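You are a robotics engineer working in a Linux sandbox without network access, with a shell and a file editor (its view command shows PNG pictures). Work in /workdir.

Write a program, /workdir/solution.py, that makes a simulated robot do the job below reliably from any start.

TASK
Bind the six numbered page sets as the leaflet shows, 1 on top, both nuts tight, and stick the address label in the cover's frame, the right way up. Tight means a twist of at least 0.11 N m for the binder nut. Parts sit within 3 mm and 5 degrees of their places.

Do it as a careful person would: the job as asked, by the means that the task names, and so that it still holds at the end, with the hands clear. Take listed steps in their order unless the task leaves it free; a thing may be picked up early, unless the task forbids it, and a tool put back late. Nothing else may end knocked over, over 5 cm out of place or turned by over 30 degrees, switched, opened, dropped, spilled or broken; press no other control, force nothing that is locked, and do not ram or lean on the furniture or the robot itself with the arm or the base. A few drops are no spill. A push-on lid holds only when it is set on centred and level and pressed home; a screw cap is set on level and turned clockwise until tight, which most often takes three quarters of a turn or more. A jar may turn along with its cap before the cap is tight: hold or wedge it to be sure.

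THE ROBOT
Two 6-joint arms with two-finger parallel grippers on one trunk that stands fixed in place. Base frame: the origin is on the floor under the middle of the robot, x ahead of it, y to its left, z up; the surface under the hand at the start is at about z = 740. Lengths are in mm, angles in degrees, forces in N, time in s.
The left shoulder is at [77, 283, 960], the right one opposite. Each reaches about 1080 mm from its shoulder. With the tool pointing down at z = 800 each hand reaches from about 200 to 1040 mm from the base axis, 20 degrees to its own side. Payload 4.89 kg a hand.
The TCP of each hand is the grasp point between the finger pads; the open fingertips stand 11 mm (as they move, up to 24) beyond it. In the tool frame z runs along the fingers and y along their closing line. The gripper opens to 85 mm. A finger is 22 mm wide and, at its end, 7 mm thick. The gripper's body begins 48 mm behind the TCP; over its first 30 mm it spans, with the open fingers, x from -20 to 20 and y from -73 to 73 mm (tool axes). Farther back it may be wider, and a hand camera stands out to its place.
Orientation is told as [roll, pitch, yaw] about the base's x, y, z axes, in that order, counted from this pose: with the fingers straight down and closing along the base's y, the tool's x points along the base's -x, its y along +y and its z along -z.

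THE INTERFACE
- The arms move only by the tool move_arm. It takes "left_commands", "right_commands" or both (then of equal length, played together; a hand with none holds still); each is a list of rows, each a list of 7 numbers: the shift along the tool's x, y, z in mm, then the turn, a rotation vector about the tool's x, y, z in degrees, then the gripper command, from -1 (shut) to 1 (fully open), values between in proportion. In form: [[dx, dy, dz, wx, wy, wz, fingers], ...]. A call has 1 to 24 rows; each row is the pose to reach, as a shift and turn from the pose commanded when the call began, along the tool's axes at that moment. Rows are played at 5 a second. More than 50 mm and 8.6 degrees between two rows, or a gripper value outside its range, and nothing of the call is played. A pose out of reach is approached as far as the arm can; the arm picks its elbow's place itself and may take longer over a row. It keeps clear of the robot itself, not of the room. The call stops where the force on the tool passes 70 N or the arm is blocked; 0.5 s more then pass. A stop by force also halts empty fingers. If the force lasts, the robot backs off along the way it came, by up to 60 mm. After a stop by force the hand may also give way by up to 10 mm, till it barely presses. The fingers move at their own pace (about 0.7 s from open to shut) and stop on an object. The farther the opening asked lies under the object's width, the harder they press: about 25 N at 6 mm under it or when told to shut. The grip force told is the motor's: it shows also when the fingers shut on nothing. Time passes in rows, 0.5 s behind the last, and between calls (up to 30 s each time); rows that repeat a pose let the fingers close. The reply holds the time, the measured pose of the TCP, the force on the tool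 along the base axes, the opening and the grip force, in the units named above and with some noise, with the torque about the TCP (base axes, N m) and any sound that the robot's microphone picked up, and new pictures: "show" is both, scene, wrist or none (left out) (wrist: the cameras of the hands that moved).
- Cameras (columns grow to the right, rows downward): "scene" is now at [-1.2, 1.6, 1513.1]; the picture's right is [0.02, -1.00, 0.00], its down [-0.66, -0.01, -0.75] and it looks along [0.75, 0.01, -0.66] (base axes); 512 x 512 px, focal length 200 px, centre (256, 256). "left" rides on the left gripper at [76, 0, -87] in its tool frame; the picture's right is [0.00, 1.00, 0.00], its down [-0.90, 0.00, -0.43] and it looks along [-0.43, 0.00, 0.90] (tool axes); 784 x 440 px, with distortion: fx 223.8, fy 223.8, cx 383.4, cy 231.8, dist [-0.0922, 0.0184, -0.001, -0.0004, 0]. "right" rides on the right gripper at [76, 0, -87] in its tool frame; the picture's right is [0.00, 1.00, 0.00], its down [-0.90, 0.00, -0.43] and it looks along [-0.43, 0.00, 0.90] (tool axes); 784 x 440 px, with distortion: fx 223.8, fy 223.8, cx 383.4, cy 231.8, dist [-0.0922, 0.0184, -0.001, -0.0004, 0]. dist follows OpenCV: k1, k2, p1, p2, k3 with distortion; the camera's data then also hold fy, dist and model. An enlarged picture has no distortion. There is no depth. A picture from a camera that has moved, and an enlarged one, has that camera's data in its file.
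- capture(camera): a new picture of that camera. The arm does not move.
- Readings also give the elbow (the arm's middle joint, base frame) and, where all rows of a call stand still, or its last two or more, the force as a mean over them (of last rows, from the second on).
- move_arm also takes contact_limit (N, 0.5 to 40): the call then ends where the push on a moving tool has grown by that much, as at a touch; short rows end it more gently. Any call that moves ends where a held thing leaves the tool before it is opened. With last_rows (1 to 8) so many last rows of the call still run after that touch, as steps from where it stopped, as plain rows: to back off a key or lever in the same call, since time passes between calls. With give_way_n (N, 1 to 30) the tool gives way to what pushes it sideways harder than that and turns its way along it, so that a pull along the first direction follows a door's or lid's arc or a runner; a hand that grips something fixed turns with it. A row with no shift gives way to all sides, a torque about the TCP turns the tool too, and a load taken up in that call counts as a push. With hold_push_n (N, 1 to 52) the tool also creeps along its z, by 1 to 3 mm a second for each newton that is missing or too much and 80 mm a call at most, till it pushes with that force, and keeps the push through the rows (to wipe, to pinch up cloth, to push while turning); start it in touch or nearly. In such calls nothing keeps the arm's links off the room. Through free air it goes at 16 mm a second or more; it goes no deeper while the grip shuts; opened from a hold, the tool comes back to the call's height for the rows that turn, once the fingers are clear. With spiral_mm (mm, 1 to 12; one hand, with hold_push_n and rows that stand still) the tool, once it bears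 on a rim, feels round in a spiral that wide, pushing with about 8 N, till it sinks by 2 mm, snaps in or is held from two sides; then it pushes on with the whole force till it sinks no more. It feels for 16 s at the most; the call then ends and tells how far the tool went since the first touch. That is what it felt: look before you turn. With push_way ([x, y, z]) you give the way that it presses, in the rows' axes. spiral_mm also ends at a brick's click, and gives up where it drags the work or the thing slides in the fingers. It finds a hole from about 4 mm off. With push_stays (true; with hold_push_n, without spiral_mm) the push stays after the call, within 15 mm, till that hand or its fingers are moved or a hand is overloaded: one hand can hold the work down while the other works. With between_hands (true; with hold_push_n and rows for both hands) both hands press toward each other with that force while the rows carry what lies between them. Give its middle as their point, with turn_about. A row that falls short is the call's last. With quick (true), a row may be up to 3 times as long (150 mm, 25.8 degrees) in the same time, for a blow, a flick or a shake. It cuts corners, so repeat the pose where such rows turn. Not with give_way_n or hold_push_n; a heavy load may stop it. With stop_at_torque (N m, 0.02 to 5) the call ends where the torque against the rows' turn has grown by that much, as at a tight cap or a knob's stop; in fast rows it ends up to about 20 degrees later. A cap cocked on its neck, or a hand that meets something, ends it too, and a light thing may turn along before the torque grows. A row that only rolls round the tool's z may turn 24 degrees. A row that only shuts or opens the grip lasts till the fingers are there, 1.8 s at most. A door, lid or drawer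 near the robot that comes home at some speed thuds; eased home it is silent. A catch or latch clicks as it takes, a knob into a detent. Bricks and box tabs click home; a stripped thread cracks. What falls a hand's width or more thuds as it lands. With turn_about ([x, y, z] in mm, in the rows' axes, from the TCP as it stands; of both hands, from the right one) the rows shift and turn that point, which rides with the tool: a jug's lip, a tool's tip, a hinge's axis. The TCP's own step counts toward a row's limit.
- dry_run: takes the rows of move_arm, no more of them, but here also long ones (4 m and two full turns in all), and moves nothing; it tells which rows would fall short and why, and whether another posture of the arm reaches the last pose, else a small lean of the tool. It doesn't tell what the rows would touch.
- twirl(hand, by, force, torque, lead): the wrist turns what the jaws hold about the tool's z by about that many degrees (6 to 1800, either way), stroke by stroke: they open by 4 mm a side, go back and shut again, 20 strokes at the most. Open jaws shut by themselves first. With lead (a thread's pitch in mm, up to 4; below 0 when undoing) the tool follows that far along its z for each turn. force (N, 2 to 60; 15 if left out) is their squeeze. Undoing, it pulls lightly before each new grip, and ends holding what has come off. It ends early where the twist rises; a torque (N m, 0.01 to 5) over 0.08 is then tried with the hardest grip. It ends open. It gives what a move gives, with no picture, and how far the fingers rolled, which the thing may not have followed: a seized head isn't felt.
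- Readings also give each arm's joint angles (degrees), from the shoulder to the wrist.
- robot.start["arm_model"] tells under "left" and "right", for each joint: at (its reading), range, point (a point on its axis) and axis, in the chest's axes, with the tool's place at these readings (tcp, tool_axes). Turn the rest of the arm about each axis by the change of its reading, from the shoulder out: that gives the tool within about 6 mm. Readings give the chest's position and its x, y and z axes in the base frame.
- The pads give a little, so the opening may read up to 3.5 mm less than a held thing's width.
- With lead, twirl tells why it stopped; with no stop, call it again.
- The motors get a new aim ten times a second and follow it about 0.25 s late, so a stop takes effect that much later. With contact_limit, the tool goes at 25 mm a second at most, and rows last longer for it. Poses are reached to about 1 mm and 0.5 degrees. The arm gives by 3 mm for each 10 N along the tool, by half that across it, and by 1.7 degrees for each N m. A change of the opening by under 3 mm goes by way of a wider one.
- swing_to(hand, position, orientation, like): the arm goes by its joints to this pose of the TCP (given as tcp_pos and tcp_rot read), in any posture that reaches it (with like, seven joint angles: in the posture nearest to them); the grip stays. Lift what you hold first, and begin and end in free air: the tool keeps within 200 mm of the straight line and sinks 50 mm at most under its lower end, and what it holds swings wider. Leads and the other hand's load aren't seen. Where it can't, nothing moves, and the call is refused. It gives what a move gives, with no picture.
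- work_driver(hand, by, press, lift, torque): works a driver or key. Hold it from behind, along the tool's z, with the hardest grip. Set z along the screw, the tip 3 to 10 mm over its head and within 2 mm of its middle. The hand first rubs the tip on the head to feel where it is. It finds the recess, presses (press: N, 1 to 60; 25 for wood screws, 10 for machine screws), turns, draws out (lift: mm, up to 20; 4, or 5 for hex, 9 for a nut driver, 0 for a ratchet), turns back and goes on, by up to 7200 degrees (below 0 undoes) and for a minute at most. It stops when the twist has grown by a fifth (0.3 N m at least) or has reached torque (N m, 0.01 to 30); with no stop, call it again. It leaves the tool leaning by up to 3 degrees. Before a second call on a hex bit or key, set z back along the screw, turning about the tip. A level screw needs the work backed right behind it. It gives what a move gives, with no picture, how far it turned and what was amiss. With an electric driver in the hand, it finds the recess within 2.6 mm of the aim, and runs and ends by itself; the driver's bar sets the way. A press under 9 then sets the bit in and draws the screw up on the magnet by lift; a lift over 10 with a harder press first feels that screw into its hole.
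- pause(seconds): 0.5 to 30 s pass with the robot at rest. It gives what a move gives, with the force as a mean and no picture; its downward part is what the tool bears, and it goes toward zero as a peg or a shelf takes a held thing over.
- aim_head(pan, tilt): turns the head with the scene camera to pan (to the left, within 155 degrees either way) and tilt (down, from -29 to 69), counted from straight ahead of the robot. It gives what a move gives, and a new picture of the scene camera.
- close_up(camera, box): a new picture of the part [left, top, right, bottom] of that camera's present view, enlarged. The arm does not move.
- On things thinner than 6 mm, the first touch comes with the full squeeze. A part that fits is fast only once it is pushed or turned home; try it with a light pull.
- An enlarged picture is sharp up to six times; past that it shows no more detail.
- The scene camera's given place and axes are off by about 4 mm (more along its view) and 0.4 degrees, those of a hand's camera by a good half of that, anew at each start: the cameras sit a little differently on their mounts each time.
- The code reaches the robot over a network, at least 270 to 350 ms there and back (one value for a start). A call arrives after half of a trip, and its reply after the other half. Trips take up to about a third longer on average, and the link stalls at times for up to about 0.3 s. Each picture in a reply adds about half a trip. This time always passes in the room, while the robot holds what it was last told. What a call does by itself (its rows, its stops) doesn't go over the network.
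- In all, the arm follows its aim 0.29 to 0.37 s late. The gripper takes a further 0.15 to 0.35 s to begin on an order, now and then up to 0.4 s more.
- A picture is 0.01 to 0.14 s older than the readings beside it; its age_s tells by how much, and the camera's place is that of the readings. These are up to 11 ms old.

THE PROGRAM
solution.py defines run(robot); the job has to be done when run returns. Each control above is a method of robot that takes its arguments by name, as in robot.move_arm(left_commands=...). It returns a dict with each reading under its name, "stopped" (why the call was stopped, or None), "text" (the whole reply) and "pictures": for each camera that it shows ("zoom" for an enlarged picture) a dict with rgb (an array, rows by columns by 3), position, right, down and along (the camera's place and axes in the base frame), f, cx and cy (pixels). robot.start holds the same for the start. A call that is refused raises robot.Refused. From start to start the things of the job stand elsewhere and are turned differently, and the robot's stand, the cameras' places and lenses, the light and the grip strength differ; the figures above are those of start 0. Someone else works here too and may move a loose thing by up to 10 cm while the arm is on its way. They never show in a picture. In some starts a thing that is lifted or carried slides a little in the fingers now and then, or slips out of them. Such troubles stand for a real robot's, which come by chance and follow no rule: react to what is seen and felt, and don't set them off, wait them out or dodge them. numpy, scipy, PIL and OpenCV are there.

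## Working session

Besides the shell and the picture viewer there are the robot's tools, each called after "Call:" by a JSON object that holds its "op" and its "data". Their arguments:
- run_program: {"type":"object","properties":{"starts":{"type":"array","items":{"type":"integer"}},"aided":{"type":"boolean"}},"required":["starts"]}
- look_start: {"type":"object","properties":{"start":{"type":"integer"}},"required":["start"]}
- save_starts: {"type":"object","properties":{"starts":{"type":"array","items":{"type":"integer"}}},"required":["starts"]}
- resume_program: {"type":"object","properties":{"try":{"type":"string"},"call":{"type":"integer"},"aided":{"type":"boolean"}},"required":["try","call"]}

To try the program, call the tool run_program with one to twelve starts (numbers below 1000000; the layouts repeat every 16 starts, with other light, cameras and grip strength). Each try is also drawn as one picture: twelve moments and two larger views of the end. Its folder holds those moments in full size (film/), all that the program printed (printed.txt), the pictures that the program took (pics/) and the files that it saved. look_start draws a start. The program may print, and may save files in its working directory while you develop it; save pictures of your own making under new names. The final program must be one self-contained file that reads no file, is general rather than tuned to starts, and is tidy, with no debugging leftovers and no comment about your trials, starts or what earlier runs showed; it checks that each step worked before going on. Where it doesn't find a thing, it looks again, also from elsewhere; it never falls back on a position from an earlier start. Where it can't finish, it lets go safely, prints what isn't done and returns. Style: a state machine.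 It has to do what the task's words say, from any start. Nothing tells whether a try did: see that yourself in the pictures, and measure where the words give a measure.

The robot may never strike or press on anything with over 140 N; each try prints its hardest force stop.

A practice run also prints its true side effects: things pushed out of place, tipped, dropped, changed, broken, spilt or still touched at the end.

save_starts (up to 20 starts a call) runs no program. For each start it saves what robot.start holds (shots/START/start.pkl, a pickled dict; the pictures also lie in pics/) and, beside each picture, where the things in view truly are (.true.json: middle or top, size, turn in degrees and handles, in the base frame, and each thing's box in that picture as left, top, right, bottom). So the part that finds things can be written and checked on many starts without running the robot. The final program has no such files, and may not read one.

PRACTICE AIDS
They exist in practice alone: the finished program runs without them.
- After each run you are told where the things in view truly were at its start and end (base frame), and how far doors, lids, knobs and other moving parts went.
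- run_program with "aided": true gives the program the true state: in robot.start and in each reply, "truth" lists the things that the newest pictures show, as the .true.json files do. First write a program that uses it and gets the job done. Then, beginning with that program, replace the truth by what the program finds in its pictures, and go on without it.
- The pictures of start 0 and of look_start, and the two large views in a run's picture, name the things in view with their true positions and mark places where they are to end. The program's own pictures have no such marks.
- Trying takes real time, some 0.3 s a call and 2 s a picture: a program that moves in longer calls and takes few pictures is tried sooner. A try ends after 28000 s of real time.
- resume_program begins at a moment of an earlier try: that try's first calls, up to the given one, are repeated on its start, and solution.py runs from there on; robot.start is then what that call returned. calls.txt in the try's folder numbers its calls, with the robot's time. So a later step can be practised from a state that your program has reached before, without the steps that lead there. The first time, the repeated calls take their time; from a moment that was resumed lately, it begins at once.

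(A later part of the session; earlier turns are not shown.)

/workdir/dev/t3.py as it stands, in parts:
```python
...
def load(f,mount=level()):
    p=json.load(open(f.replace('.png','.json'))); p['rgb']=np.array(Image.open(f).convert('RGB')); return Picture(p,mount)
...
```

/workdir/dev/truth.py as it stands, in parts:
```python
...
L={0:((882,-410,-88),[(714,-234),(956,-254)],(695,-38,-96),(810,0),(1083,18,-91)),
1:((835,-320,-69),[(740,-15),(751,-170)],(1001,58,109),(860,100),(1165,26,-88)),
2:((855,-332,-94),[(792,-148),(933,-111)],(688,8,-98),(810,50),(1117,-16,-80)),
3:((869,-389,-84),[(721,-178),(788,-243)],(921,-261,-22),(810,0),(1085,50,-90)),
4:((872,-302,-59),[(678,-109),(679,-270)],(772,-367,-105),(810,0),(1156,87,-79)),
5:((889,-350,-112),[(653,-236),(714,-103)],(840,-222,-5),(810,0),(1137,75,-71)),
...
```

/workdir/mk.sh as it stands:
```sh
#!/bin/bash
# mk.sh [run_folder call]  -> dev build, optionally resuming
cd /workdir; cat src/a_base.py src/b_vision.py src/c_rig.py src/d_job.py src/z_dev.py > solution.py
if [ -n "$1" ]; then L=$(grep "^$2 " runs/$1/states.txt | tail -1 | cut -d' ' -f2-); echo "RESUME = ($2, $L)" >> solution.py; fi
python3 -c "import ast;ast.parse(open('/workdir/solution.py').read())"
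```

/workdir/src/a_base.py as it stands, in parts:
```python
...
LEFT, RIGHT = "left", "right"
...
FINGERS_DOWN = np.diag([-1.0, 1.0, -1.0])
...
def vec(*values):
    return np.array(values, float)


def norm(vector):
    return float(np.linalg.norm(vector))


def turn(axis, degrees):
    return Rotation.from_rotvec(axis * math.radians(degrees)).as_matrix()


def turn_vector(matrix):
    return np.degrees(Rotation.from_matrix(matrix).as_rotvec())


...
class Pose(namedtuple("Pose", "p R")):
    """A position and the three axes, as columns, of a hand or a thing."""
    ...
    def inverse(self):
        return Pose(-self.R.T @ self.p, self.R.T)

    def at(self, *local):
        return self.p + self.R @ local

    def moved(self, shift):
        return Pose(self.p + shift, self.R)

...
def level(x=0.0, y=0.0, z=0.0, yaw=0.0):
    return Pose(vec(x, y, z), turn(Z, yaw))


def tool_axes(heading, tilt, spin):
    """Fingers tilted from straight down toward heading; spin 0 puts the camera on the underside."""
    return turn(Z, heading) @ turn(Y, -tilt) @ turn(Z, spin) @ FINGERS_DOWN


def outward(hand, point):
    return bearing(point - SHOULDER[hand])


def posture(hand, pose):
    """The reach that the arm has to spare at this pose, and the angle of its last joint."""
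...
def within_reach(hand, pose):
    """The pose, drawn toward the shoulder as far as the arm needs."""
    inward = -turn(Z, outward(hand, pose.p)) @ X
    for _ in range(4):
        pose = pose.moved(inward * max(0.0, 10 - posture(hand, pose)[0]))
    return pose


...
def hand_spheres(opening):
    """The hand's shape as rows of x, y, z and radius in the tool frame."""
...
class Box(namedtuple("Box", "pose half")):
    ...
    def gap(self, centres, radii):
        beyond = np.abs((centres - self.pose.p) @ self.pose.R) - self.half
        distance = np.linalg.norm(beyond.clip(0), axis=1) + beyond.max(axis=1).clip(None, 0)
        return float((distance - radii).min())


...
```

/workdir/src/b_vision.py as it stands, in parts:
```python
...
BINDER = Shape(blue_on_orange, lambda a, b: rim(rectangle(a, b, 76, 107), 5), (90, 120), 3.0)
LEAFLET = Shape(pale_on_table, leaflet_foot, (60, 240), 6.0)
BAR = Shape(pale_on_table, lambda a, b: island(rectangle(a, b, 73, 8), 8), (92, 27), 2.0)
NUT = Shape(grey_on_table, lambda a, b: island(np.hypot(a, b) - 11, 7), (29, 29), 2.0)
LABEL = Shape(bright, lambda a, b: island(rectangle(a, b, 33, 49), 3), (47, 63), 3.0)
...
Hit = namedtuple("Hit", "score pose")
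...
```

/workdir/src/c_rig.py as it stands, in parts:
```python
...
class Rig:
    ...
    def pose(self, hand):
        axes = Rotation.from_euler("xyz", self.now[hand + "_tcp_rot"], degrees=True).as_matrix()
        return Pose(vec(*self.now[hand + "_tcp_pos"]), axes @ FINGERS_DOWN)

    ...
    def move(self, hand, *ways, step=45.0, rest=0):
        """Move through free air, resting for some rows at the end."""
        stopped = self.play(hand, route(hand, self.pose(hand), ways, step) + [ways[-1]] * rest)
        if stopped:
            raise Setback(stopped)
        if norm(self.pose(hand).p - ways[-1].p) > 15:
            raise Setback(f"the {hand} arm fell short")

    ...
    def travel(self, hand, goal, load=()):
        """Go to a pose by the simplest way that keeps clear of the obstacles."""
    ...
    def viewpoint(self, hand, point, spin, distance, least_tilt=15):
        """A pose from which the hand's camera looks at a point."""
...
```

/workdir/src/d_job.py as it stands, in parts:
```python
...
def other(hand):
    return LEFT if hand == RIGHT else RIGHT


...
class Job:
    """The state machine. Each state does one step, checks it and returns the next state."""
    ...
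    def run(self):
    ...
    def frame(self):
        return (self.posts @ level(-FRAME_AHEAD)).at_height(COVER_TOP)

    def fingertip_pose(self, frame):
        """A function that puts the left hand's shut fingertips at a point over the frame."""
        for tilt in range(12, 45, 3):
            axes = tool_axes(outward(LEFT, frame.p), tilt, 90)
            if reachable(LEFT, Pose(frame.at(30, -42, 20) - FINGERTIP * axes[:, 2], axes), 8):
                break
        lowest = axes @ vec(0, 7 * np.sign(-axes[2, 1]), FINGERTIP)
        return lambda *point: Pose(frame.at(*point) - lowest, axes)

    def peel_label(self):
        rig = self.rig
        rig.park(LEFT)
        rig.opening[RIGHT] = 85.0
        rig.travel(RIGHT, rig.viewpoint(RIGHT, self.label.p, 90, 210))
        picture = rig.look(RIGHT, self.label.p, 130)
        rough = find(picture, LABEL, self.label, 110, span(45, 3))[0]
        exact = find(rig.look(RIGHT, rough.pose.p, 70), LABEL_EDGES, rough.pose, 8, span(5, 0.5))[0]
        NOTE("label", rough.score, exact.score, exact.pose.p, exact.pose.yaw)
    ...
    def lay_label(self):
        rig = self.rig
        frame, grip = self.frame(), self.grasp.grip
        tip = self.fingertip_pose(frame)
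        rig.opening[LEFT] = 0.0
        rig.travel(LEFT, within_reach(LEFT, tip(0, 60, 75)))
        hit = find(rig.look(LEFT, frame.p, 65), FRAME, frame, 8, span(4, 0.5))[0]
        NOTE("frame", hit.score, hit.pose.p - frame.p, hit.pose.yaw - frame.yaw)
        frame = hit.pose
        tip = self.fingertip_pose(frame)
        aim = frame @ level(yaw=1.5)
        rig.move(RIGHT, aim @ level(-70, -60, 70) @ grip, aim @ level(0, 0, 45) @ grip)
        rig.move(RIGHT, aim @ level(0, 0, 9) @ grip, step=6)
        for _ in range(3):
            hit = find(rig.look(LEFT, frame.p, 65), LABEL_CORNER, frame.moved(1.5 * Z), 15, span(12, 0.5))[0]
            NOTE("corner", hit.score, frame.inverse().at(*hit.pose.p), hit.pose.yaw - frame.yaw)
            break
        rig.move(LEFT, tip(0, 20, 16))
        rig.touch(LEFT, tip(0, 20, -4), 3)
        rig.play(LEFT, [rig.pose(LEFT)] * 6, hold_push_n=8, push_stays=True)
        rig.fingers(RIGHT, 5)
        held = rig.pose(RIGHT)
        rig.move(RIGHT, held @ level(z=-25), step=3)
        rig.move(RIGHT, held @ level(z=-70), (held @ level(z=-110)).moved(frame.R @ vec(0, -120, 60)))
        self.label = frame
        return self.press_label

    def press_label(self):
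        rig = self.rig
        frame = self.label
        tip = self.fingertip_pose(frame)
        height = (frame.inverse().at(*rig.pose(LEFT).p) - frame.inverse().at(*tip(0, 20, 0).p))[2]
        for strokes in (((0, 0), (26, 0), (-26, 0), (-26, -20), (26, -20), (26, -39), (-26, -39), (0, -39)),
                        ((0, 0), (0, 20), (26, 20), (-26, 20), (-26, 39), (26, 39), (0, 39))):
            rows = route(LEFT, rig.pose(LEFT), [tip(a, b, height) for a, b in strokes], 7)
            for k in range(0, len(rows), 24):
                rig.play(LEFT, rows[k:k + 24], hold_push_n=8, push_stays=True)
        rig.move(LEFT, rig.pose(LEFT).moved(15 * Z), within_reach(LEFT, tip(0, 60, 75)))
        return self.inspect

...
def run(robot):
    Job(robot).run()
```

Call:
{"op": "run_program", "data": {"starts": [9], "aided": true}}

```text
start 9: the program crashed; ended at 14 s after 7 calls; force stops 0; side effects: none; picture: runs/027_start9/film.png
truly, at the start (base frame, mm): red page set middle [755.0, 290.0, 839.0], turned -90.0 degrees; orange page set middle [857.0, 290.0, 851.0], turned -90.0 degrees; yellow page set middle [687.0, 290.0, 831.0], turned -90.0 degrees; green page set middle [823.0, 290.0, 847.0], turned -90.0 degrees; blue page set middle [721.0, 290.0, 835.0], turned -90.0 degrees; purple page set middle [789.0, 290.0, 843.0], turned -90.0 degrees; front cover middle [891.0, 290.0, 846.0], turned -90.0 degrees; address label middle [874.0, -375.0, 815.0], turned -105.0 degrees; clamp bar middle [712.0, -232.0, 744.0], turned 72.0 degrees; binder nut middle [816.0, -231.0, 746.0], turned -80.0 degrees; binder nut middle [752.0, -391.0, 746.0], turned -8.0 degrees; post binder middle [810.0, 0.0, 818.0], turned -90.0 degrees
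truly, at the end (base frame, mm): red page set middle [755.0, 290.0, 839.0], turned -90.0 degrees; orange page set middle [857.0, 290.0, 851.0], turned -90.0 degrees; yellow page set middle [687.0, 290.0, 831.0], turned -90.0 degrees; green page set middle [823.0, 290.0, 847.0], turned -90.0 degrees; blue page set middle [721.0, 290.0, 835.0], turned -90.0 degrees; purple page set middle [789.0, 290.0, 843.0], turned -90.0 degrees; front cover middle [891.0, 290.0, 846.0], turned -90.0 degrees; address label middle [874.0, -375.0, 815.0], turned -105.0 degrees; clamp bar middle [712.0, -232.0, 744.0], turned 72.0 degrees; binder nut middle [816.0, -231.0, 746.0], turned -80.0 degrees; binder nut middle [752.0, -391.0, 746.0], turned -8.0 degrees; post binder middle [810.0, 0.0, 818.0], turned -90.0 degrees; leaflet middle [1115.0, -70.0, 873.0], turned -109.0 degrees; label feeder middle [921.0, -388.0, 777.0], turned -105.0 degrees
Traceback (most recent call last):
  File "solution.py", line 1205, in run
    job.run()
    ~~~~~~~^^
  File "solution.py", line 645, in run
    state = state()
  File "solution.py", line 1189, in g
    return f(self)
  File "solution.py", line 721, in calibrate
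    self.calibrate_camera(LEFT)
    ~~~~~~~~~~~~~~~~~~~~~^^^^^^
  File "solution.py", line 740, in calibrate_camera
    picture = rig.look(hand, self.posts.p, 55 if sightings else 70)
  File "solution.py", line 594, in look
    k1, k2 = (lens.get("dist") or (0, 0))[:2]
              ^^^^^^^^^^^^^^^^^^^^^^^^^^
ValueError: The truth value of an array with more than one element is ambiguous. Use a.any() or a.all()
```

```bash
cd /workdir; sed -i 's/k1, k2 = (lens.get("dist") or (0, 0))\[:2\]/k1, k2 = lens.get("dist", (0, 0))[:2]/' src/c_rig.py
python3 - <<'E'
import pickle
s=pickle.load(open('/workdir/shots/0/start.pkl','rb'))
print({c:{k:(v if k!='rgb' else v.shape) for k,v in l.items() if k in('dist','rgb','f','cx')} for c,l in s['pictures'].items()})
E
cat > dev/mock.py <<'E'
import sys,time,pickle,inspect as insp
exec(''.join(open('/workdir/src/'+f).read() for f in('a_base.py','b_vision.py','c_rig.py','d_job.py')))
from truth import *
np.set_printoptions(precision=0,suppress=True,linewidth=200)
def NOTE(*a): pass
def state():
    return [f.function for f in insp.stack(0) if f.function in STATES_][0]
STATES_='survey calibrate pick_sheet thread_sheet check_sheet find_feeder pick_bar set_bar pick_nut set_nut turn_nut peel_label lay_label press_label inspect recover drag_bar'.split()
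class Mock:
    class Refused(Exception): pass
    def __init__(s,n):
        s.start=pickle.load(open('/workdir/shots/%d/start.pkl'%n,'rb')); s.r={k:v for k,v in s.start.items() if k!='pictures'}; s.r['stopped']=None
        s.t=0; s.strokes=0; s.worst={}; s.n=n; s.calls=0; s.looks=0; s.z=0
    def flag(s,kind,v):
        k=(state(),kind); s.worst[k]=min(s.worst.get(k,1e9),round(v))
    def move_arm(s,left_commands=None,right_commands=None,**o):
        h=LEFT if left_commands else RIGHT; rows=left_commands or right_commands; rig=s.job.rig; st=state()
        assert 1<=len(rows)<=24
        p0=rig.pose(h); prev=p0; k=3 if o.get('quick') else 1
        O=rig.pose(other(h)); so=hand_spheres(rig.opening[other(h)]); co=O.p+so[:,:3]@O.R.T
        for r in rows:
            p=p0@Pose(vec(*r[:3]),turn(vec(*r[3:6]),1)); d=prev.inverse()@p; tv=turn_vector(d.R)
            if norm(d.p)>50*k or (norm(tv)>8.6*k): s.flag('ROWLIMIT',-norm(tv))
            sp,j7=posture(h,p)
            if sp<3: s.flag('reach',sp)
            if abs(j7)>173: s.flag('spin',175-abs(j7))
            op=(r[6]+1)*42.5
            for name,b in rig.obstacles.items():
                if st in('pick_sheet',) and name=='rack' or st in('thread_sheet','pick_sheet','set_bar','set_nut','turn_nut','lay_label','press_label') and name in('stack','posts') or st=='peel_label' and name=='label': continue
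                sph=hand_spheres(op); g=b.gap(p.p+sph[:,:3]@p.R.T,sph[:,3])
                if g<6: s.flag(name,g)
            sph=hand_spheres(op); c=p.p+sph[:,:3]@p.R.T
            g=(np.linalg.norm(c[:,None]-co[None],axis=2)-sph[:,3][:,None]-so[:,3][None]).min()
            if g<25: s.flag('HANDS',g)
            prev=p
        s.t+=len(rows)*0.2+1; s.calls+=1
        s.r[h+'_tcp_pos']=list(p.p); s.r[h+'_tcp_rot']=list(Rotation.from_matrix(p.R@FINGERS_DOWN).as_euler('xyz',degrees=True))
        w={'pick_sheet':2.3,'thread_sheet':2.3,'pick_bar':17.7,'set_bar':17.7,'pick_nut':23,'set_nut':23,'turn_nut':23}.get(st,0.3)
        s.r[h+'_width']=max(op,w) if op<1 else op; s.r['stopped']=None
        s.r[h+'_contact_force']=[0,0,0]; s.r[h+'_ft_torque']=[0,0,0]
        if 'stop_at_torque' in o:
            s.strokes+=1
            if s.strokes%10==0:
                s.r['stopped']='torque'; s.z=1; s.r[h+'_tcp_pos']=list(p0.p); s.r[h+'_tcp_rot']=list(Rotation.from_matrix(p0.R@FINGERS_DOWN).as_euler('xyz',degrees=True))
        if op>1: s.z=0
        if s.z: s.r[h+'_ft_torque']=[0,0,0.3]
        return dict(s.r)
    def pause(s,seconds): return dict(s.r)
    def aim_head(s,**k): return dict(s.r,pictures={'scene':s.start['pictures']['scene']})
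    def close_up(s,camera,box):
        s.looks+=1; s.t+=0.6
        return {'pictures':{'zoom':dict(s.start['pictures'][camera],rgb=np.zeros((20,20,3),np.uint8))}}
def run1(n):
    global find,find_holes,find_post_tips,find_rack,fit_mount
    lab,nuts,bar,B,lf=L[n]; m=Mock(n); j=m.job=Job(m)
    def find(pic,shape,plane,reach,angles=(0,),count=1):
        z=plane.p[2]
        if shape is BINDER: return [Hit(1,level(*B,z))]
        if shape is LEAFLET: return [Hit(1,level(lf[0],lf[1],740,lf[2]+90)@level(-96))]
        if shape is BAR and count>1: return [Hit(2,level(bar[0],bar[1],z,bar[2]))]
        if shape is NUT and count>1: return [Hit(2,level(*nuts[j.nuts_tight],z))]
        if shape is LABEL and count>1: return [Hit(2,level(lab[0],lab[1],z,lab[2]+90))]
        return [Hit(2,plane)]
    find_holes=lambda pic,plane,*a:plane
    find_post_tips=lambda pic,posts,*a:[posts.at(0,-40,0),posts.at(0,40,0)]
    find_rack=lambda *a:(level(B[0]-120,B[1]+290,800),[3,1,4,0,5,2,6])
    fit_mount=lambda s,p:(level(),p)
    t=time.time(); j.run()
    print(n,'t',round(m.t),'calls',m.calls,'looks',m.looks,'cpu',round(time.time()-t),m.worst)
if __name__=='__main__':
    for n in map(int,sys.argv[1:]) if sys.argv[1:] else range(16): run1(n)
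E
cd dev; python3 mock.py
```

```text
{'scene': {'f': 199.6, 'cx': 256.0, 'rgb': (512, 512, 3)}, 'right': {'f': 223.8, 'cx': 383.4, 'dist': array([-0.0922,  0.0184, -0.001 , -0.0004,  0.    ]), 'rgb': (440, 784, 3)}, 'left': {'f': 223.8, 'cx': 383.4, 'dist': array([-0.0922,  0.0184, -0.001 , -0.0004,  0.    ]), 'rgb': (440, 784, 3)}}
The binder is bound and labelled.
0 t 531 calls 202 looks 45 cpu 12 {('peel_label', 'feeder'): 5, ('lay_label', 'HANDS'): -2}
pick_bar: the part is not to be found or not to be reached
Not done: clamp bar, nut, nut, label
1 t 261 calls 96 looks 33 cpu 17 {}
The binder is bound and labelled.
2 t 539 calls 207 looks 45 cpu 11 {('peel_label', 'feeder'): 5, ('lay_label', 'HANDS'): 0}
The binder is bound and labelled.
3 t 538 calls 203 looks 45 cpu 9 {('peel_label', 'feeder'): 5, ('lay_label', 'HANDS'): -2}
The binder is bound and labelled.
4 t 533 calls 202 looks 45 cpu 12 {('peel_label', 'feeder'): 5, ('lay_label', 'HANDS'): -2}
The binder is bound and labelled.
5 t 539 calls 203 looks 45 cpu 14 {('peel_label', 'feeder'): 5, ('lay_label', 'HANDS'): -2}
The binder is bound and labelled.
6 t 541 calls 207 looks 45 cpu 12 {('peel_label', 'feeder'): 5, ('lay_label', 'HANDS'): 0}
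The binder is bound and labelled.
7 t 537 calls 206 looks 45 cpu 20 {('peel_label', 'feeder'): 5, ('lay_label', 'HANDS'): 0}
The binder is bound and labelled.
8 t 553 calls 209 looks 45 cpu 12 {('peel_label', 'feeder'): 5, ('lay_label', 'HANDS'): 0}
The binder is bound and labelled.
9 t 532 calls 202 looks 45 cpu 9 {('peel_label', 'feeder'): 5, ('lay_label', 'HANDS'): -2}
The binder is bound and labelled.
10 t 533 calls 200 looks 45 cpu 15 {('peel_label', 'feeder'): 5, ('lay_label', 'HANDS'): -8}
The binder is bound and labelled.
11 t 547 calls 211 looks 45 cpu 12 {('peel_label', 'feeder'): 5, ('lay_label', 'HANDS'): -3}
The binder is bound and labelled.
12 t 547 calls 208 looks 45 cpu 10 {('peel_label', 'feeder'): 5, ('lay_label', 'HANDS'): 0}
The binder is bound and labelled.
13 t 532 calls 202 looks 45 cpu 8 {('peel_label', 'feeder'): 5, ('lay_label', 'HANDS'): -2}
The binder is bound and labelled.
14 t 534 calls 205 looks 45 cpu 10 {('peel_label', 'feeder'): 5, ('lay_label', 'HANDS'): -12}
The binder is bound and labelled.
15 t 527 calls 200 looks 45 cpu 7 {('peel_label', 'feeder'): 5, ('lay_label', 'HANDS'): -6}
```

```bash
cd /workdir; python3 - <<'E'
p='src/d_job.py'; s=open(p).read()
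s=s.replace("axes = tool_axes(outward(LEFT, frame.p), tilt, 90)","axes = tool_axes(outward(LEFT, frame.p), tilt, -90)")
s=s.replace('''        tip = self.fingertip_pose(frame)
        rig.opening[LEFT] = 0.0
        rig.travel(LEFT, within_reach(LEFT, tip(0, 60, 75)))
''','''        rig.opening[LEFT] = 85.0
        rig.travel(LEFT, self.label_view())
''')
s=s.replace('''        rig.move(LEFT, tip(0, 20, 16))
''','''        rig.opening[LEFT] = 0.0
        rig.move(LEFT, within_reach(LEFT, tip(0, 35, 70)), tip(0, 20, 16))
''')
s=s.replace('''        rig.move(LEFT, rig.pose(LEFT).moved(15 * Z), within_reach(LEFT, tip(0, 60, 75)))
''','''        rig.move(LEFT, rig.pose(LEFT).moved(15 * Z), within_reach(LEFT, tip(0, 35, 70)))
        rig.opening[LEFT] = 85.0
        rig.move(LEFT, self.label_view())
''')
s=s.replace('''    def peel_label(self):''','''    def label_view(self):
        return self.rig.viewpoint(LEFT, self.frame().p, -150, 215, 18)

    def peel_label(self):''')
open(p,'w').write(s)
E
cd dev; python3 mock.py 3 10 14 11 2; cd ..; ./mk.sh
```

```text
The binder is bound and labelled.
3 t 546 calls 204 looks 45 cpu 9 {('peel_label', 'feeder'): 5, ('lay_label', 'HANDS'): 15}
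The binder is bound and labelled.
10 t 539 calls 201 looks 45 cpu 11 {('peel_label', 'feeder'): 5, ('lay_label', 'HANDS'): 14}
The binder is bound and labelled.
14 t 541 calls 206 looks 45 cpu 12 {('peel_label', 'feeder'): 5, ('lay_label', 'HANDS'): 14}
The binder is bound and labelled.
11 t 554 calls 212 looks 45 cpu 14 {('peel_label', 'feeder'): 5, ('lay_label', 'HANDS'): 15}
The binder is bound and labelled.
2 t 547 calls 208 looks 45 cpu 17 {('peel_label', 'feeder'): 5, ('lay_label', 'HANDS'): 16}
```

Call:
{"op": "run_program", "data": {"starts": [9,14,10], "aided": true}}

```text
start 9: the program ran to its end; ended at 310 s after 151 calls; force stops 0; side effects: pb bar is still touched; picture: runs/028_start9/film.png
truly, at the start (base frame, mm): red page set middle [755.0, 290.0, 839.0], turned -90.0 degrees; orange page set middle [857.0, 290.0, 851.0], turned -90.0 degrees; yellow page set middle [687.0, 290.0, 831.0], turned -90.0 degrees; green page set middle [823.0, 290.0, 847.0], turned -90.0 degrees; blue page set middle [721.0, 290.0, 835.0], turned -90.0 degrees; purple page set middle [789.0, 290.0, 843.0], turned -90.0 degrees; front cover middle [891.0, 290.0, 846.0], turned -90.0 degrees; address label middle [874.0, -375.0, 815.0], turned -105.0 degrees; clamp bar middle [712.0, -232.0, 744.0], turned 72.0 degrees; binder nut middle [816.0, -231.0, 746.0], turned -80.0 degrees; binder nut middle [752.0, -391.0, 746.0], turned -8.0 degrees; post binder middle [810.0, 0.0, 818.0], turned -90.0 degrees
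truly, at the end (base frame, mm): red page set middle [803.0, -1.0, 816.0], turned -90.0 degrees; orange page set middle [802.0, 0.0, 814.0], turned -90.0 degrees; yellow page set middle [803.0, -1.0, 811.0], turned -90.0 degrees; green page set middle [803.0, 0.0, 809.0], turned -90.0 degrees; blue page set middle [803.0, -1.0, 807.0], turned -90.0 degrees; purple page set middle [803.0, 0.0, 804.0], turned -90.0 degrees; front cover middle [812.0, -1.0, 818.0], turned -90.0 degrees; address label middle [874.0, -375.0, 815.0], turned -105.0 degrees; clamp bar middle [873.0, -3.0, 841.0], turned 90.0 degrees; binder nut middle [816.0, -231.0, 746.0], turned -80.0 degrees; binder nut middle [752.0, -391.0, 746.0], turned -8.0 degrees; post binder middle [811.0, -1.0, 818.0], turned -90.0 degrees; leaflet middle [1115.0, -70.0, 873.0], turned -109.0 degrees; label feeder middle [921.0, -388.0, 777.0], turned -105.0 degrees
set_bar: the bar does not go over the posts
Not done: clamp bar, nut, nut, label

start 14: the program ran to its end; ended at 152 s after 76 calls; force stops 0; side effects: pb set4 is still touched; picture: runs/028_start14/film.png
truly, at the start (base frame, mm): red page set middle [805.0, 190.0, 839.0], turned -90.0 degrees; orange page set middle [907.0, 190.0, 851.0], turned -90.0 degrees; yellow page set middle [737.0, 190.0, 831.0], turned -90.0 degrees; green page set middle [873.0, 190.0, 847.0], turned -90.0 degrees; blue page set middle [771.0, 190.0, 835.0], turned -90.0 degrees; purple page set middle [839.0, 190.0, 843.0], turned -90.0 degrees; front cover middle [941.0, 190.0, 846.0], turned -90.0 degrees; address label middle [724.0, -498.0, 815.0], turned -78.0 degrees; clamp bar middle [945.0, -340.0, 744.0], turned 67.0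 degrees; binder nut middle [702.0, -345.0, 746.0], turned 89.0 degrees; binder nut middle [807.0, -263.0, 746.0], turned -93.0 degrees; post binder middle [860.0, -100.0, 818.0], turned -90.0 degrees
truly, at the end (base frame, mm): red page set middle [805.0, 190.0, 839.0], turned -90.0 degrees; orange page set middle [907.0, 190.0, 851.0], turned -90.0 degrees; yellow page set middle [737.0, 190.0, 831.0], turned -90.0 degrees; green page set middle [845.0, -100.0, 841.0], turned -90.0 degrees; blue page set middle [846.0, -101.0, 807.0], turned -90.0 degrees; purple page set middle [846.0, -101.0, 804.0], turned -90.0 degrees; front cover middle [941.0, 190.0, 846.0], turned -90.0 degrees; address label middle [724.0, -498.0, 815.0], turned -78.0 degrees; clamp bar middle [945.0, -340.0, 744.0], turned 67.0 degrees; binder nut middle [702.0, -345.0, 746.0], turned 89.0 degrees; binder nut middle [807.0, -263.0, 746.0], turned -93.0 degrees; post binder middle [854.0, -100.0, 818.0], turned -90.0 degrees; leaflet middle [1165.0, -18.0, 873.0], turned -70.0 degrees; label feeder middle [772.0, -487.0, 777.0], turned -78.0 degrees
thread_sheet: stopped in row 4 (left hand): the arm was blocked (forearm on something outside); the commanded pose is now the measured one
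Not done: page set 4, page set 3, page set 2, page set 1, front cover, clamp bar, nut, nut, label

start 10: the program ran to its end; ended at 72 s after 32 calls; force stops 0; side effects: pb set6 is still touched; picture: runs/028_start10/film.png
truly, at the start (base frame, mm): red page set middle [755.0, 90.0, 839.0], turned -90.0 degrees; orange page set middle [857.0, 90.0, 851.0], turned -90.0 degrees; yellow page set middle [687.0, 90.0, 831.0], turned -90.0 degrees; green page set middle [823.0, 90.0, 847.0], turned -90.0 degrees; blue page set middle [721.0, 90.0, 835.0], turned -90.0 degrees; purple page set middle [789.0, 90.0, 843.0], turned -90.0 degrees; front cover middle [891.0, 90.0, 846.0], turned -90.0 degrees; address label middle [743.0, -595.0, 815.0], turned -75.0 degrees; clamp bar middle [931.0, -78.0, 744.0], turned 104.0 degrees; binder nut middle [843.0, -450.0, 746.0], turned -95.0 degrees; binder nut middle [765.0, -377.0, 746.0], turned 75.0 degrees; post binder middle [810.0, -200.0, 818.0], turned -90.0 degrees
truly, at the end (base frame, mm): red page set middle [755.0, 90.0, 839.0], turned -90.0 degrees; orange page set middle [857.0, 90.0, 851.0], turned -90.0 degrees; yellow page set middle [687.0, 90.0, 831.0], turned -90.0 degrees; green page set middle [823.0, 90.0, 847.0], turned -90.0 degrees; blue page set middle [721.0, 90.0, 835.0], turned -90.0 degrees; purple page set middle [803.0, -202.0, 842.0], turned -90.0 degrees; front cover middle [891.0, 90.0, 846.0], turned -90.0 degrees; address label middle [743.0, -595.0, 815.0], turned -75.0 degrees; clamp bar middle [931.0, -78.0, 744.0], turned 104.0 degrees; binder nut middle [843.0, -450.0, 746.0], turned -95.0 degrees; binder nut middle [765.0, -377.0, 746.0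], turned 75.0 degrees; post binder middle [810.0, -201.0, 818.0], turned -90.0 degrees; leaflet middle [1147.0, -293.0, 873.0], turned -85.0 degrees; label feeder middle [790.0, -582.0, 777.0], turned -75.0 degrees
thread_sheet: stopped in row 6 (left hand): the arm was blocked (forearm on something outside); the commanded pose is now the measured one
Not done: page set 6, page set 5, page set 4, page set 3, page set 2, page set 1, front cover, clamp bar, nut, nut, label
```

```bash
cd /workdir; grep -v '      T' runs/028_start10/log.txt | cut -c1-230 | tail -16; echo; grep -v '      T' runs/028_start14/log.txt | cut -c1-230 | tail -28; echo;  grep -E '#|T .*(bar|binder)' runs/028_start9/log.txt | cut -c1-200 | tail -30; grep -v '      T' runs/028_start9/log.txt | cut -c1-230 | tail -22
```

```text
20 47.6 r 8 [810.0, -213.4, 956.8] [16.0, 25.5, -131.1] F [-0.1, -0.1, -0.4] T [-0.01, -0.03, 0.0] w 85.5 
21 47.6 close_up right
== pick_sheet after call 21
22 52.0 l 12 [757.7, 91.1, 1007.7] [-17.9, -0.3, 89.7] F [0.3, 0.6, -0.7] T [0.01, 0.02, -0.03] w 17.6 
23 53.4 l 2 [789.2, 91.6, 954.8] [-6.1, 0.2, 89.7] F [0.8, 0.2, -0.2] T [-0.04, 0.02, 0.0] w 17.6 
24 56.0 l 3 [789.9, 89.3, 912.8] [0.1, -0.1, 89.7] F [0.3, 0.2, 0.5] T [0.02, 0.0, 0.0] w 17.6 
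25 57.9 l 2 [789.6, 89.3, 912.9] [0.3, -0.1, 89.8] F [-1.9, 0.2, -0.8] T [0.0, 0.11, 0.06] w 2.6 
26 63.5 l 23 [742.0, -200.5, 870.5] [-79.9, 0.3, 89.8] F [0.9, -0.2, -0.7] T [0.02, 0.03, -0.01] w 2.6 
== thread_sheet after call 26
27 63.5 close_up right
28 65.2 l 1 [734.5, -201.2, 864.6] [-79.9, 0.3, 90.3] F [0.8, 0.1, 0.2] T [0.02, 0.04, 0.03] w 2.6 
29 66.4 l 1 [734.7, -200.0, 864.6] [-79.8, 0.3, 89.7] F [0.0, 0.3, 0.0] T [-0.01, 0.02, 0.03] w 2.6 
30 67.6 l 1 [733.5, -201.2, 864.3] [-79.7, 0.3, 90.3] F [-0.4, -0.3, -0.1] T [-0.02, 0.07, -0.02] w 2.6 
31 69.8 l 6 [733.6, -199.8, 854.2] [-79.6, -0.2, 89.8] F [-0.1, -0.3, 0.0] T [-0.03, 0.06, -0.01] w 2.6 
32 71.7 l 6 [733.4, -201.3, 853.8] [-80.1, 0.8, 89.7] F [0.0, 0.4, -0.5] T [0.0, -0.02, 0.12] w 2.6 stopped in row 6 (left hand): the arm was blocked (forearm on something outside); the commanded pose is now th
!! SETBACK thread_sheet stopped in row 6 (left hand): the arm was blocked (forearm on something outside); the commanded pose is now the measured one

53 111.2 close_up right
   # sheet page set 5 0.664 [ 0.03 -0.92  0.  ] 0.0
== pick_sheet after call 53
54 115.7 l 13 [840.8, 193.6, 1011.8] [-17.4, -0.3, 90.2] F [0.2, -0.4, -0.5] T [0.04, 0.02, -0.04] w 18.2 
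55 117.2 l 2 [876.3, 187.8, 958.1] [-6.3, 0.1, 89.8] F [0.1, -0.4, -0.7] T [0.01, -0.01, 0.02] w 18.2 
56 119.8 l 3 [869.5, 192.2, 919.1] [-0.2, 0.1, 90.2] F [-0.2, -0.6, -1.0] T [0.03, 0.0, 0.0] w 18.2 
57 121.5 l 2 [869.5, 192.3, 919.2] [-0.2, 0.1, 90.1] F [0.2, 0.5, -0.6] T [-0.01, 0.04, 0.02] w 2.4 
58 127.1 l 23 [790.5, -98.4, 865.4] [-80.0, 0.0, 90.0] F [-0.4, -0.5, -0.8] T [-0.03, 0.01, 0.01] w 2.4 
== thread_sheet after call 58
59 127.1 close_up right
60 129.1 l 1 [783.3, -97.6, 862.1] [-80.4, 0.0, 89.4] F [0.6, 0.6, -0.8] T [-0.01, 0.03, 0.01] w 2.4 
61 130.2 l 1 [782.0, -97.7, 860.7] [-80.3, 0.0, 89.9] F [-0.2, -0.4, -0.5] T [-0.01, 0.02, -0.04] w 2.4 
62 132.4 l 6 [782.1, -98.4, 853.5] [-80.7, 0.4, 89.9] F [-2.2, 0.9, 2.8] T [-0.1, -0.36, 0.03] w 2.9 
63 133.8 l 1 [792.7, -99.0, 867.2] [-79.4, -0.2, 89.5] F [0.5, -0.1, -0.7] T [-0.04, 0.03, -0.02] w 2.6 
64 133.8 close_up right
65 135.7 l 1 [782.3, -96.7, 861.6] [-80.2, 0.4, 89.5] F [-0.1, 0.3, -0.7] T [0.03, 0.1, 0.0] w 2.6 
66 136.9 l 1 [782.6, -97.9, 860.4] [-80.1, -0.2, 89.5] F [0.4, 1.3, -1.0] T [0.01, 0.06, 0.0] w 2.6 
67 138.0 l 1 [783.2, -96.9, 860.5] [-80.2, -0.1, 89.4] F [0.5, 0.1, 0.6] T [0.0, 0.02, -0.04] w 2.6 
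68 140.2 l 6 [782.7, -96.6, 853.2] [-81.1, 0.2, 89.5] F [-4.3, -0.7, 3.3] T [0.14, -0.36, 0.06] w 3.2 
69 141.3 l 1 [794.9, -95.6, 865.9] [-79.3, 0.2, 89.7] F [0.2, -0.3, 0.0] T [0.0, 0.03, 0.0] w 2.2 
70 141.3 close_up right
71 143.3 l 1 [781.9, -96.4, 861.3] [-80.2, 0.2, 89.2] F [0.1, 1.0, -0.5] T [0.01, 0.04, -0.04] w 2.2 
72 144.6 l 1 [782.5, -98.7, 861.0] [-80.1, 0.2, 89.8] F [-0.5, 0.5, -0.5] T [0.02, 0.04, 0.03] w 2.2 
73 145.8 l 1 [782.6, -97.4, 861.3] [-80.6, -0.3, 89.7] F [0.3, 0.2, -0.6] T [0.01, 0.04, 0.04] w 2.2 
74 146.9 l 1 [782.5, -97.5, 861.8] [-80.0, 0.2, 89.2] F [-0.1, 0.9, -1.0] T [0.0, 0.07, 0.0] w 2.2 
75 149.1 l 6 [782.3, -97.6, 849.9] [-80.0, 0.2, 89.7] F [0.7, 0.3, -0.6] T [-0.02, 0.01, -0.02] w 2.2 
76 152.0 l 4 [774.2, -97.9, 852.1] [-80.8, 0.5, 89.7] F [0.8, -0.7, -0.6] T [-0.01, 0.03, -0.03] w 2.2 stopped in row 4 (left hand): the arm was blocked (forearm on something outside); the commanded pose is now th
!! SETBACK thread_sheet stopped in row 4 (left hand): the arm was blocked (forearm on something outside); the commanded pose is now the measured one

      T clamp bar (712.0, -232.0, 744.0) 72.0 0 [740.0, 749.0]
      T binder nut (816.0, -231.0, 746.0) -80.0 0 [740.0, 753.0]
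      T binder nut (752.0, -391.0, 746.0) -8.0 0 [740.0, 753.0]
      T post binder (810.0, 0.0, 818.0) -90.0 0 [800.0, 836.0]
      T post binder (812.0, 0.0, 818.0) -90.0 0 [800.0, 836.0]
      T post binder (811.0, 0.0, 818.0) -90.0 0 [800.0, 836.0]
   # sheet page set 6 0.722 [0.08 0.41 0.  ] 0.0
      T post binder (811.0, -1.0, 818.0) -90.0 0 [800.0, 836.0]
   # sheet page set 5 0.75 [ 1.19 -0.96  0.  ] 0.0
   # sheet page set 4 0.662 [0.95 0.71 0.  ] 0.0
   # sheet page set 3 0.58 [ 0.73 -0.82  0.  ] 0.0
   # sheet page set 2 0.584 [-0.14  0.8   0.  ] 0.0
   # sheet page set 1 0.673 [ 1.12 -0.8   0.  ] 0.0
      T post binder (812.0, -1.0, 818.0) -90.0 0 [800.0, 836.0]
   # sheet front cover 0.617 [ 1.77 -0.88  0.  ] 0.0
   # bar 1.953 [ 711.78 -234.04  747.  ] [ 711.44 -231.76  749.  ] 71.651
   # bar 1.893 [ 709.78 -233.53  747.  ] [ 711.28 -231.84  749.  ] 71.656
      T clamp bar (711.0, -232.0, 745.0) 72.0 0 [740.0, 749.0]
      T clamp bar (706.0, -247.0, 895.0) 72.0 0 [891.0, 900.0]
      T clamp bar (871.0, -1.0, 940.0) 90.0 0 [935.0, 946.0]
      T clamp bar (873.0, -1.0, 857.0) 90.0 0 [852.0, 862.0]
   # bar in hand [-0.74  0.79  0.  ] -0.161
      T clamp bar (873.0, 0.0, 843.0) 90.0 0 [838.0, 848.0]
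      T clamp bar (873.0, -2.0, 843.0) 90.0 0 [838.0, 848.0]
      T clamp bar (873.0, -2.0, 844.0) 89.0 0 [839.0, 849.0]
      T clamp bar (874.0, -3.0, 843.0) 90.0 0 [838.0, 848.0]
      T clamp bar (873.0, -3.0, 841.0) 90.0 0 [836.0, 846.0]
   # bar 1.953 [ 711.78 -234.04  747.  ] [ 711.44 -231.76  749.  ] 71.651
135 285.9 r 3 [706.2, -248.2, 823.0] [0.1, 14.7, -108.3] F [0.8, 0.3, -0.1] T [-0.04, 0.01, -0.02] w 30.4 
136 285.9 close_up right
   # bar 1.893 [ 709.78 -233.53  747.  ] [ 711.28 -231.84  749.  ] 71.656
137 288.1 r 1 [711.0, -239.2, 785.4] [-0.1, 15.2, -108.3] F [-0.8, 0.4, -0.8] T [0.01, 0.04, -0.01] w 30.4 
138 289.4 r 1 [708.1, -238.1, 786.6] [0.0, 15.2, -108.3] F [-1.7, 0.2, 0.4] T [0.01, 0.01, -0.02] w 30.4 
139 290.7 r 1 [708.1, -239.3, 786.6] [0.1, 14.7, -108.3] F [-0.4, -0.4, -0.4] T [0.0, -0.04, 0.0] w 30.4 
140 291.9 r 1 [709.3, -239.1, 786.6] [0.0, 15.2, -108.3] F [0.9, -0.6, 0.1] T [0.0, -0.01, 0.0] w 30.4 
141 293.8 r 4 [710.2, -233.8, 767.4] [0.1, 14.7, -108.3] F [1.0, 0.1, -0.3] T [0.0, 0.01, -0.01] w 30.4 
142 295.9 r 2 [710.1, -233.8, 767.4] [0.1, 14.7, -108.3] F [0.0, -0.1, 0.0] T [-0.01, -0.02, -0.02] w 18.3 
143 298.3 r 7 [705.6, -249.3, 918.0] [0.0, 14.7, -108.3] F [0.2, 0.2, -0.8] T [-0.04, 0.04, 0.0] w 18.3 
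== set_bar after call 143
144 301.2 r 8 [871.4, -3.7, 963.1] [0.1, 15.2, -90.1] F [-0.1, -0.3, 0.5] T [-0.04, 0.01, 0.0] w 18.3 
145 302.9 r 3 [873.2, -3.1, 879.8] [0.1, 15.1, -90.0] F [-0.3, -0.3, -1.0] T [0.01, 0.0, 0.02] w 18.3 
146 302.9 close_up right
   # bar in hand [-0.74  0.79  0.  ] -0.161
147 304.8 r 1 [872.6, -2.9, 866.2] [0.1, 15.1, -90.0] F [0.7, 0.6, -0.4] T [0.01, 0.04, 0.0] w 18.3 
148 306.1 r 1 [872.6, -3.7, 865.7] [-0.4, 14.6, -90.1] F [-0.8, -0.4, -0.4] T [0.0, 0.02, 0.02] w 18.3 
149 307.3 r 1 [872.7, -3.8, 867.1] [0.1, 15.1, -90.5] F [-0.2, 0.4, -0.3] T [-0.02, 0.0, 0.01] w 18.3 
150 308.7 r 1 [874.0, -4.9, 865.9] [0.1, 15.1, -90.0] F [-0.6, 0.2, -0.2] T [0.02, 0.0, -0.01] w 18.3 
151 310.2 r 7 [873.5, -5.0, 863.8] [0.1, 15.1, -90.0] F [-0.2, -0.1, 0.2] T [-0.04, 0.05, 0.02] w 18.3 stopped in row 3 (right hand): the force on the tool changed by as much as was asked; the commanded pose now l
!! SETBACK set_bar the bar does not go over the posts
```

View /workdir/runs/028_start10/film.png

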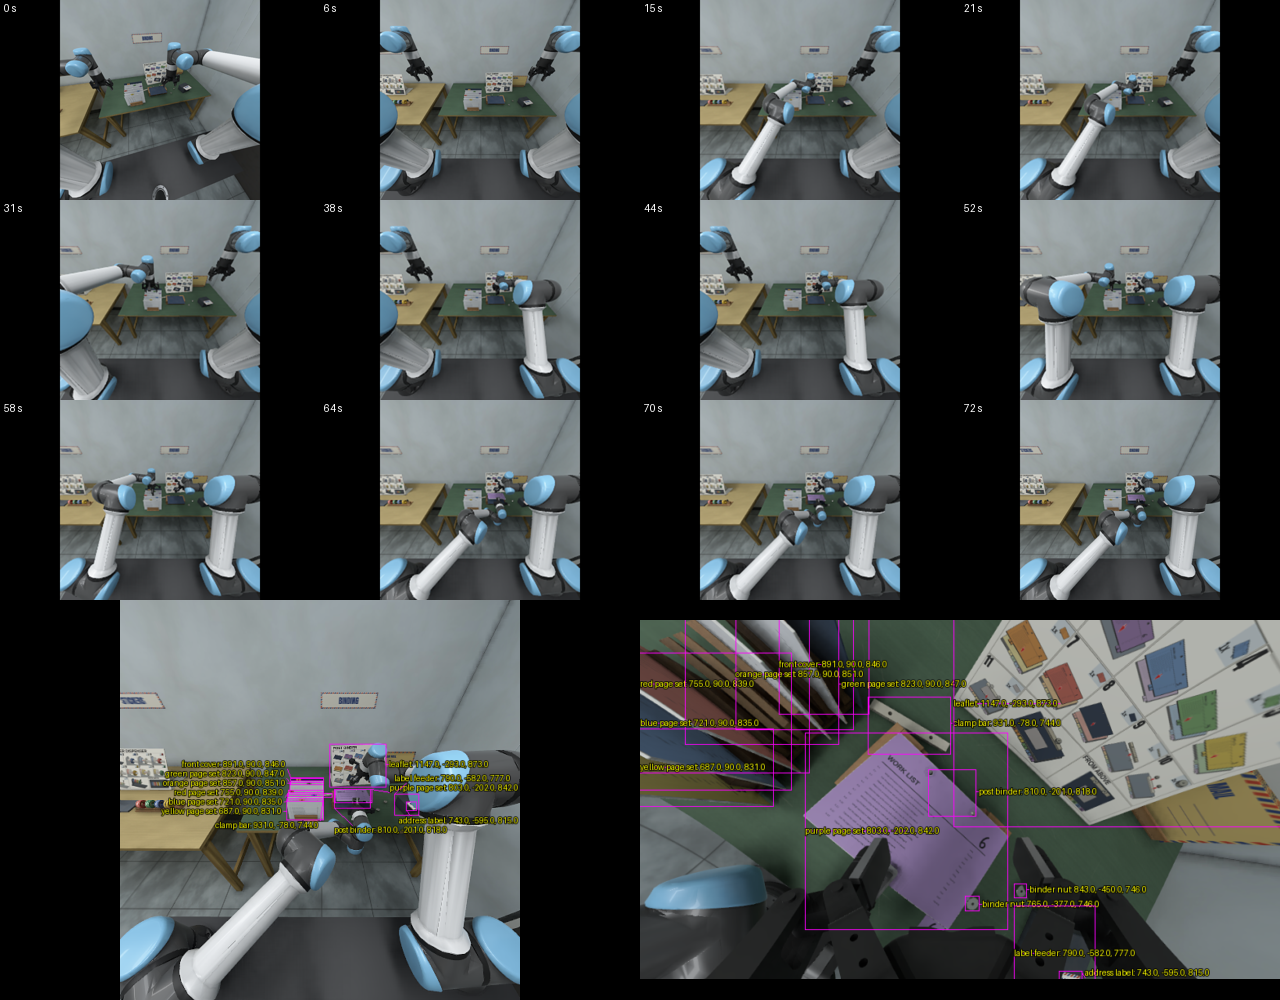

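```bash
cd /workdir; grep -E 'T post binder|^==' runs/028_start14/log.txt | cut -c1-100 | tail -14; cat > solution.py <<'E'
import numpy as np
def run(robot):
    f=open('log.txt','w')
    def go(rows,**k):
        r=robot.move_arm(right_commands=[list(map(float,x))+[1] for x in rows],**k)
        print(rows[-1],r['right_tcp_pos'],r['right_tcp_rot'],file=f,flush=True)
    go([[0,0,0,0,0,0]])
    for d in [0.3]*8+[-0.3]*8: go([[d,0,0,0,0,0]])
    for d in [0.1]*7+[-0.1]*7: go([[0,0,0,0,d,0]])
    for _ in range(4): go([[0,0,0,0,0,0]])
    for d in [10,10,10,-10,-10,-10]: go([[0,0,d,0,0,0]])
    for d in [2,2,2,-2,-2,-2]: go([[0,0,d*k/3,0,0,0] for k in (1,2,3,3,3,3)])
E
```

```text
      T post binder (860.0, -100.0, 818.0) -90.0 0 [800.0, 836.0]
== calibrate after call 6
== pick_sheet after call 21
== thread_sheet after call 26
      T post binder (861.0, -100.0, 818.0) -90.0 0 [800.0, 836.0]
== check_sheet after call 36
== pick_sheet after call 37
== thread_sheet after call 42
== check_sheet after call 52
== pick_sheet after call 53
== thread_sheet after call 58
      T post binder (861.0, -101.0, 818.0) -90.0 0 [800.0, 836.0]
      T post binder (862.0, -101.0, 818.0) -90.0 0 [800.0, 836.0]
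      T post binder (854.0, -100.0, 818.0) -90.0 0 [800.0, 836.0]
```

Call:
{"op": "run_program", "data": {"starts": [9], "aided": true}}

```text
start 9: the program ran to its end; ended at 66 s after 47 calls; force stops 0; side effects: none; picture: runs/029_start9/film.png
truly, at the start (base frame, mm): red page set middle [755.0, 290.0, 839.0], turned -90.0 degrees; orange page set middle [857.0, 290.0, 851.0], turned -90.0 degrees; yellow page set middle [687.0, 290.0, 831.0], turned -90.0 degrees; green page set middle [823.0, 290.0, 847.0], turned -90.0 degrees; blue page set middle [721.0, 290.0, 835.0], turned -90.0 degrees; purple page set middle [789.0, 290.0, 843.0], turned -90.0 degrees; front cover middle [891.0, 290.0, 846.0], turned -90.0 degrees; address label middle [874.0, -375.0, 815.0], turned -105.0 degrees; clamp bar middle [712.0, -232.0, 744.0], turned 72.0 degrees; binder nut middle [816.0, -231.0, 746.0], turned -80.0 degrees; binder nut middle [752.0, -391.0, 746.0], turned -8.0 degrees; post binder middle [810.0, 0.0, 818.0], turned -90.0 degrees
truly, at the end (base frame, mm): red page set middle [755.0, 290.0, 839.0], turned -90.0 degrees; orange page set middle [857.0, 290.0, 851.0], turned -90.0 degrees; yellow page set middle [687.0, 290.0, 831.0], turned -90.0 degrees; green page set middle [823.0, 290.0, 847.0], turned -90.0 degrees; blue page set middle [721.0, 290.0, 835.0], turned -90.0 degrees; purple page set middle [789.0, 290.0, 843.0], turned -90.0 degrees; front cover middle [891.0, 290.0, 846.0], turned -90.0 degrees; address label middle [874.0, -375.0, 815.0], turned -105.0 degrees; clamp bar middle [712.0, -232.0, 744.0], turned 72.0 degrees; binder nut middle [816.0, -231.0, 746.0], turned -80.0 degrees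; binder nut middle [752.0, -391.0, 746.0], turned -8.0 degrees; post binder middle [810.0, 0.0, 818.0], turned -90.0 degrees
```

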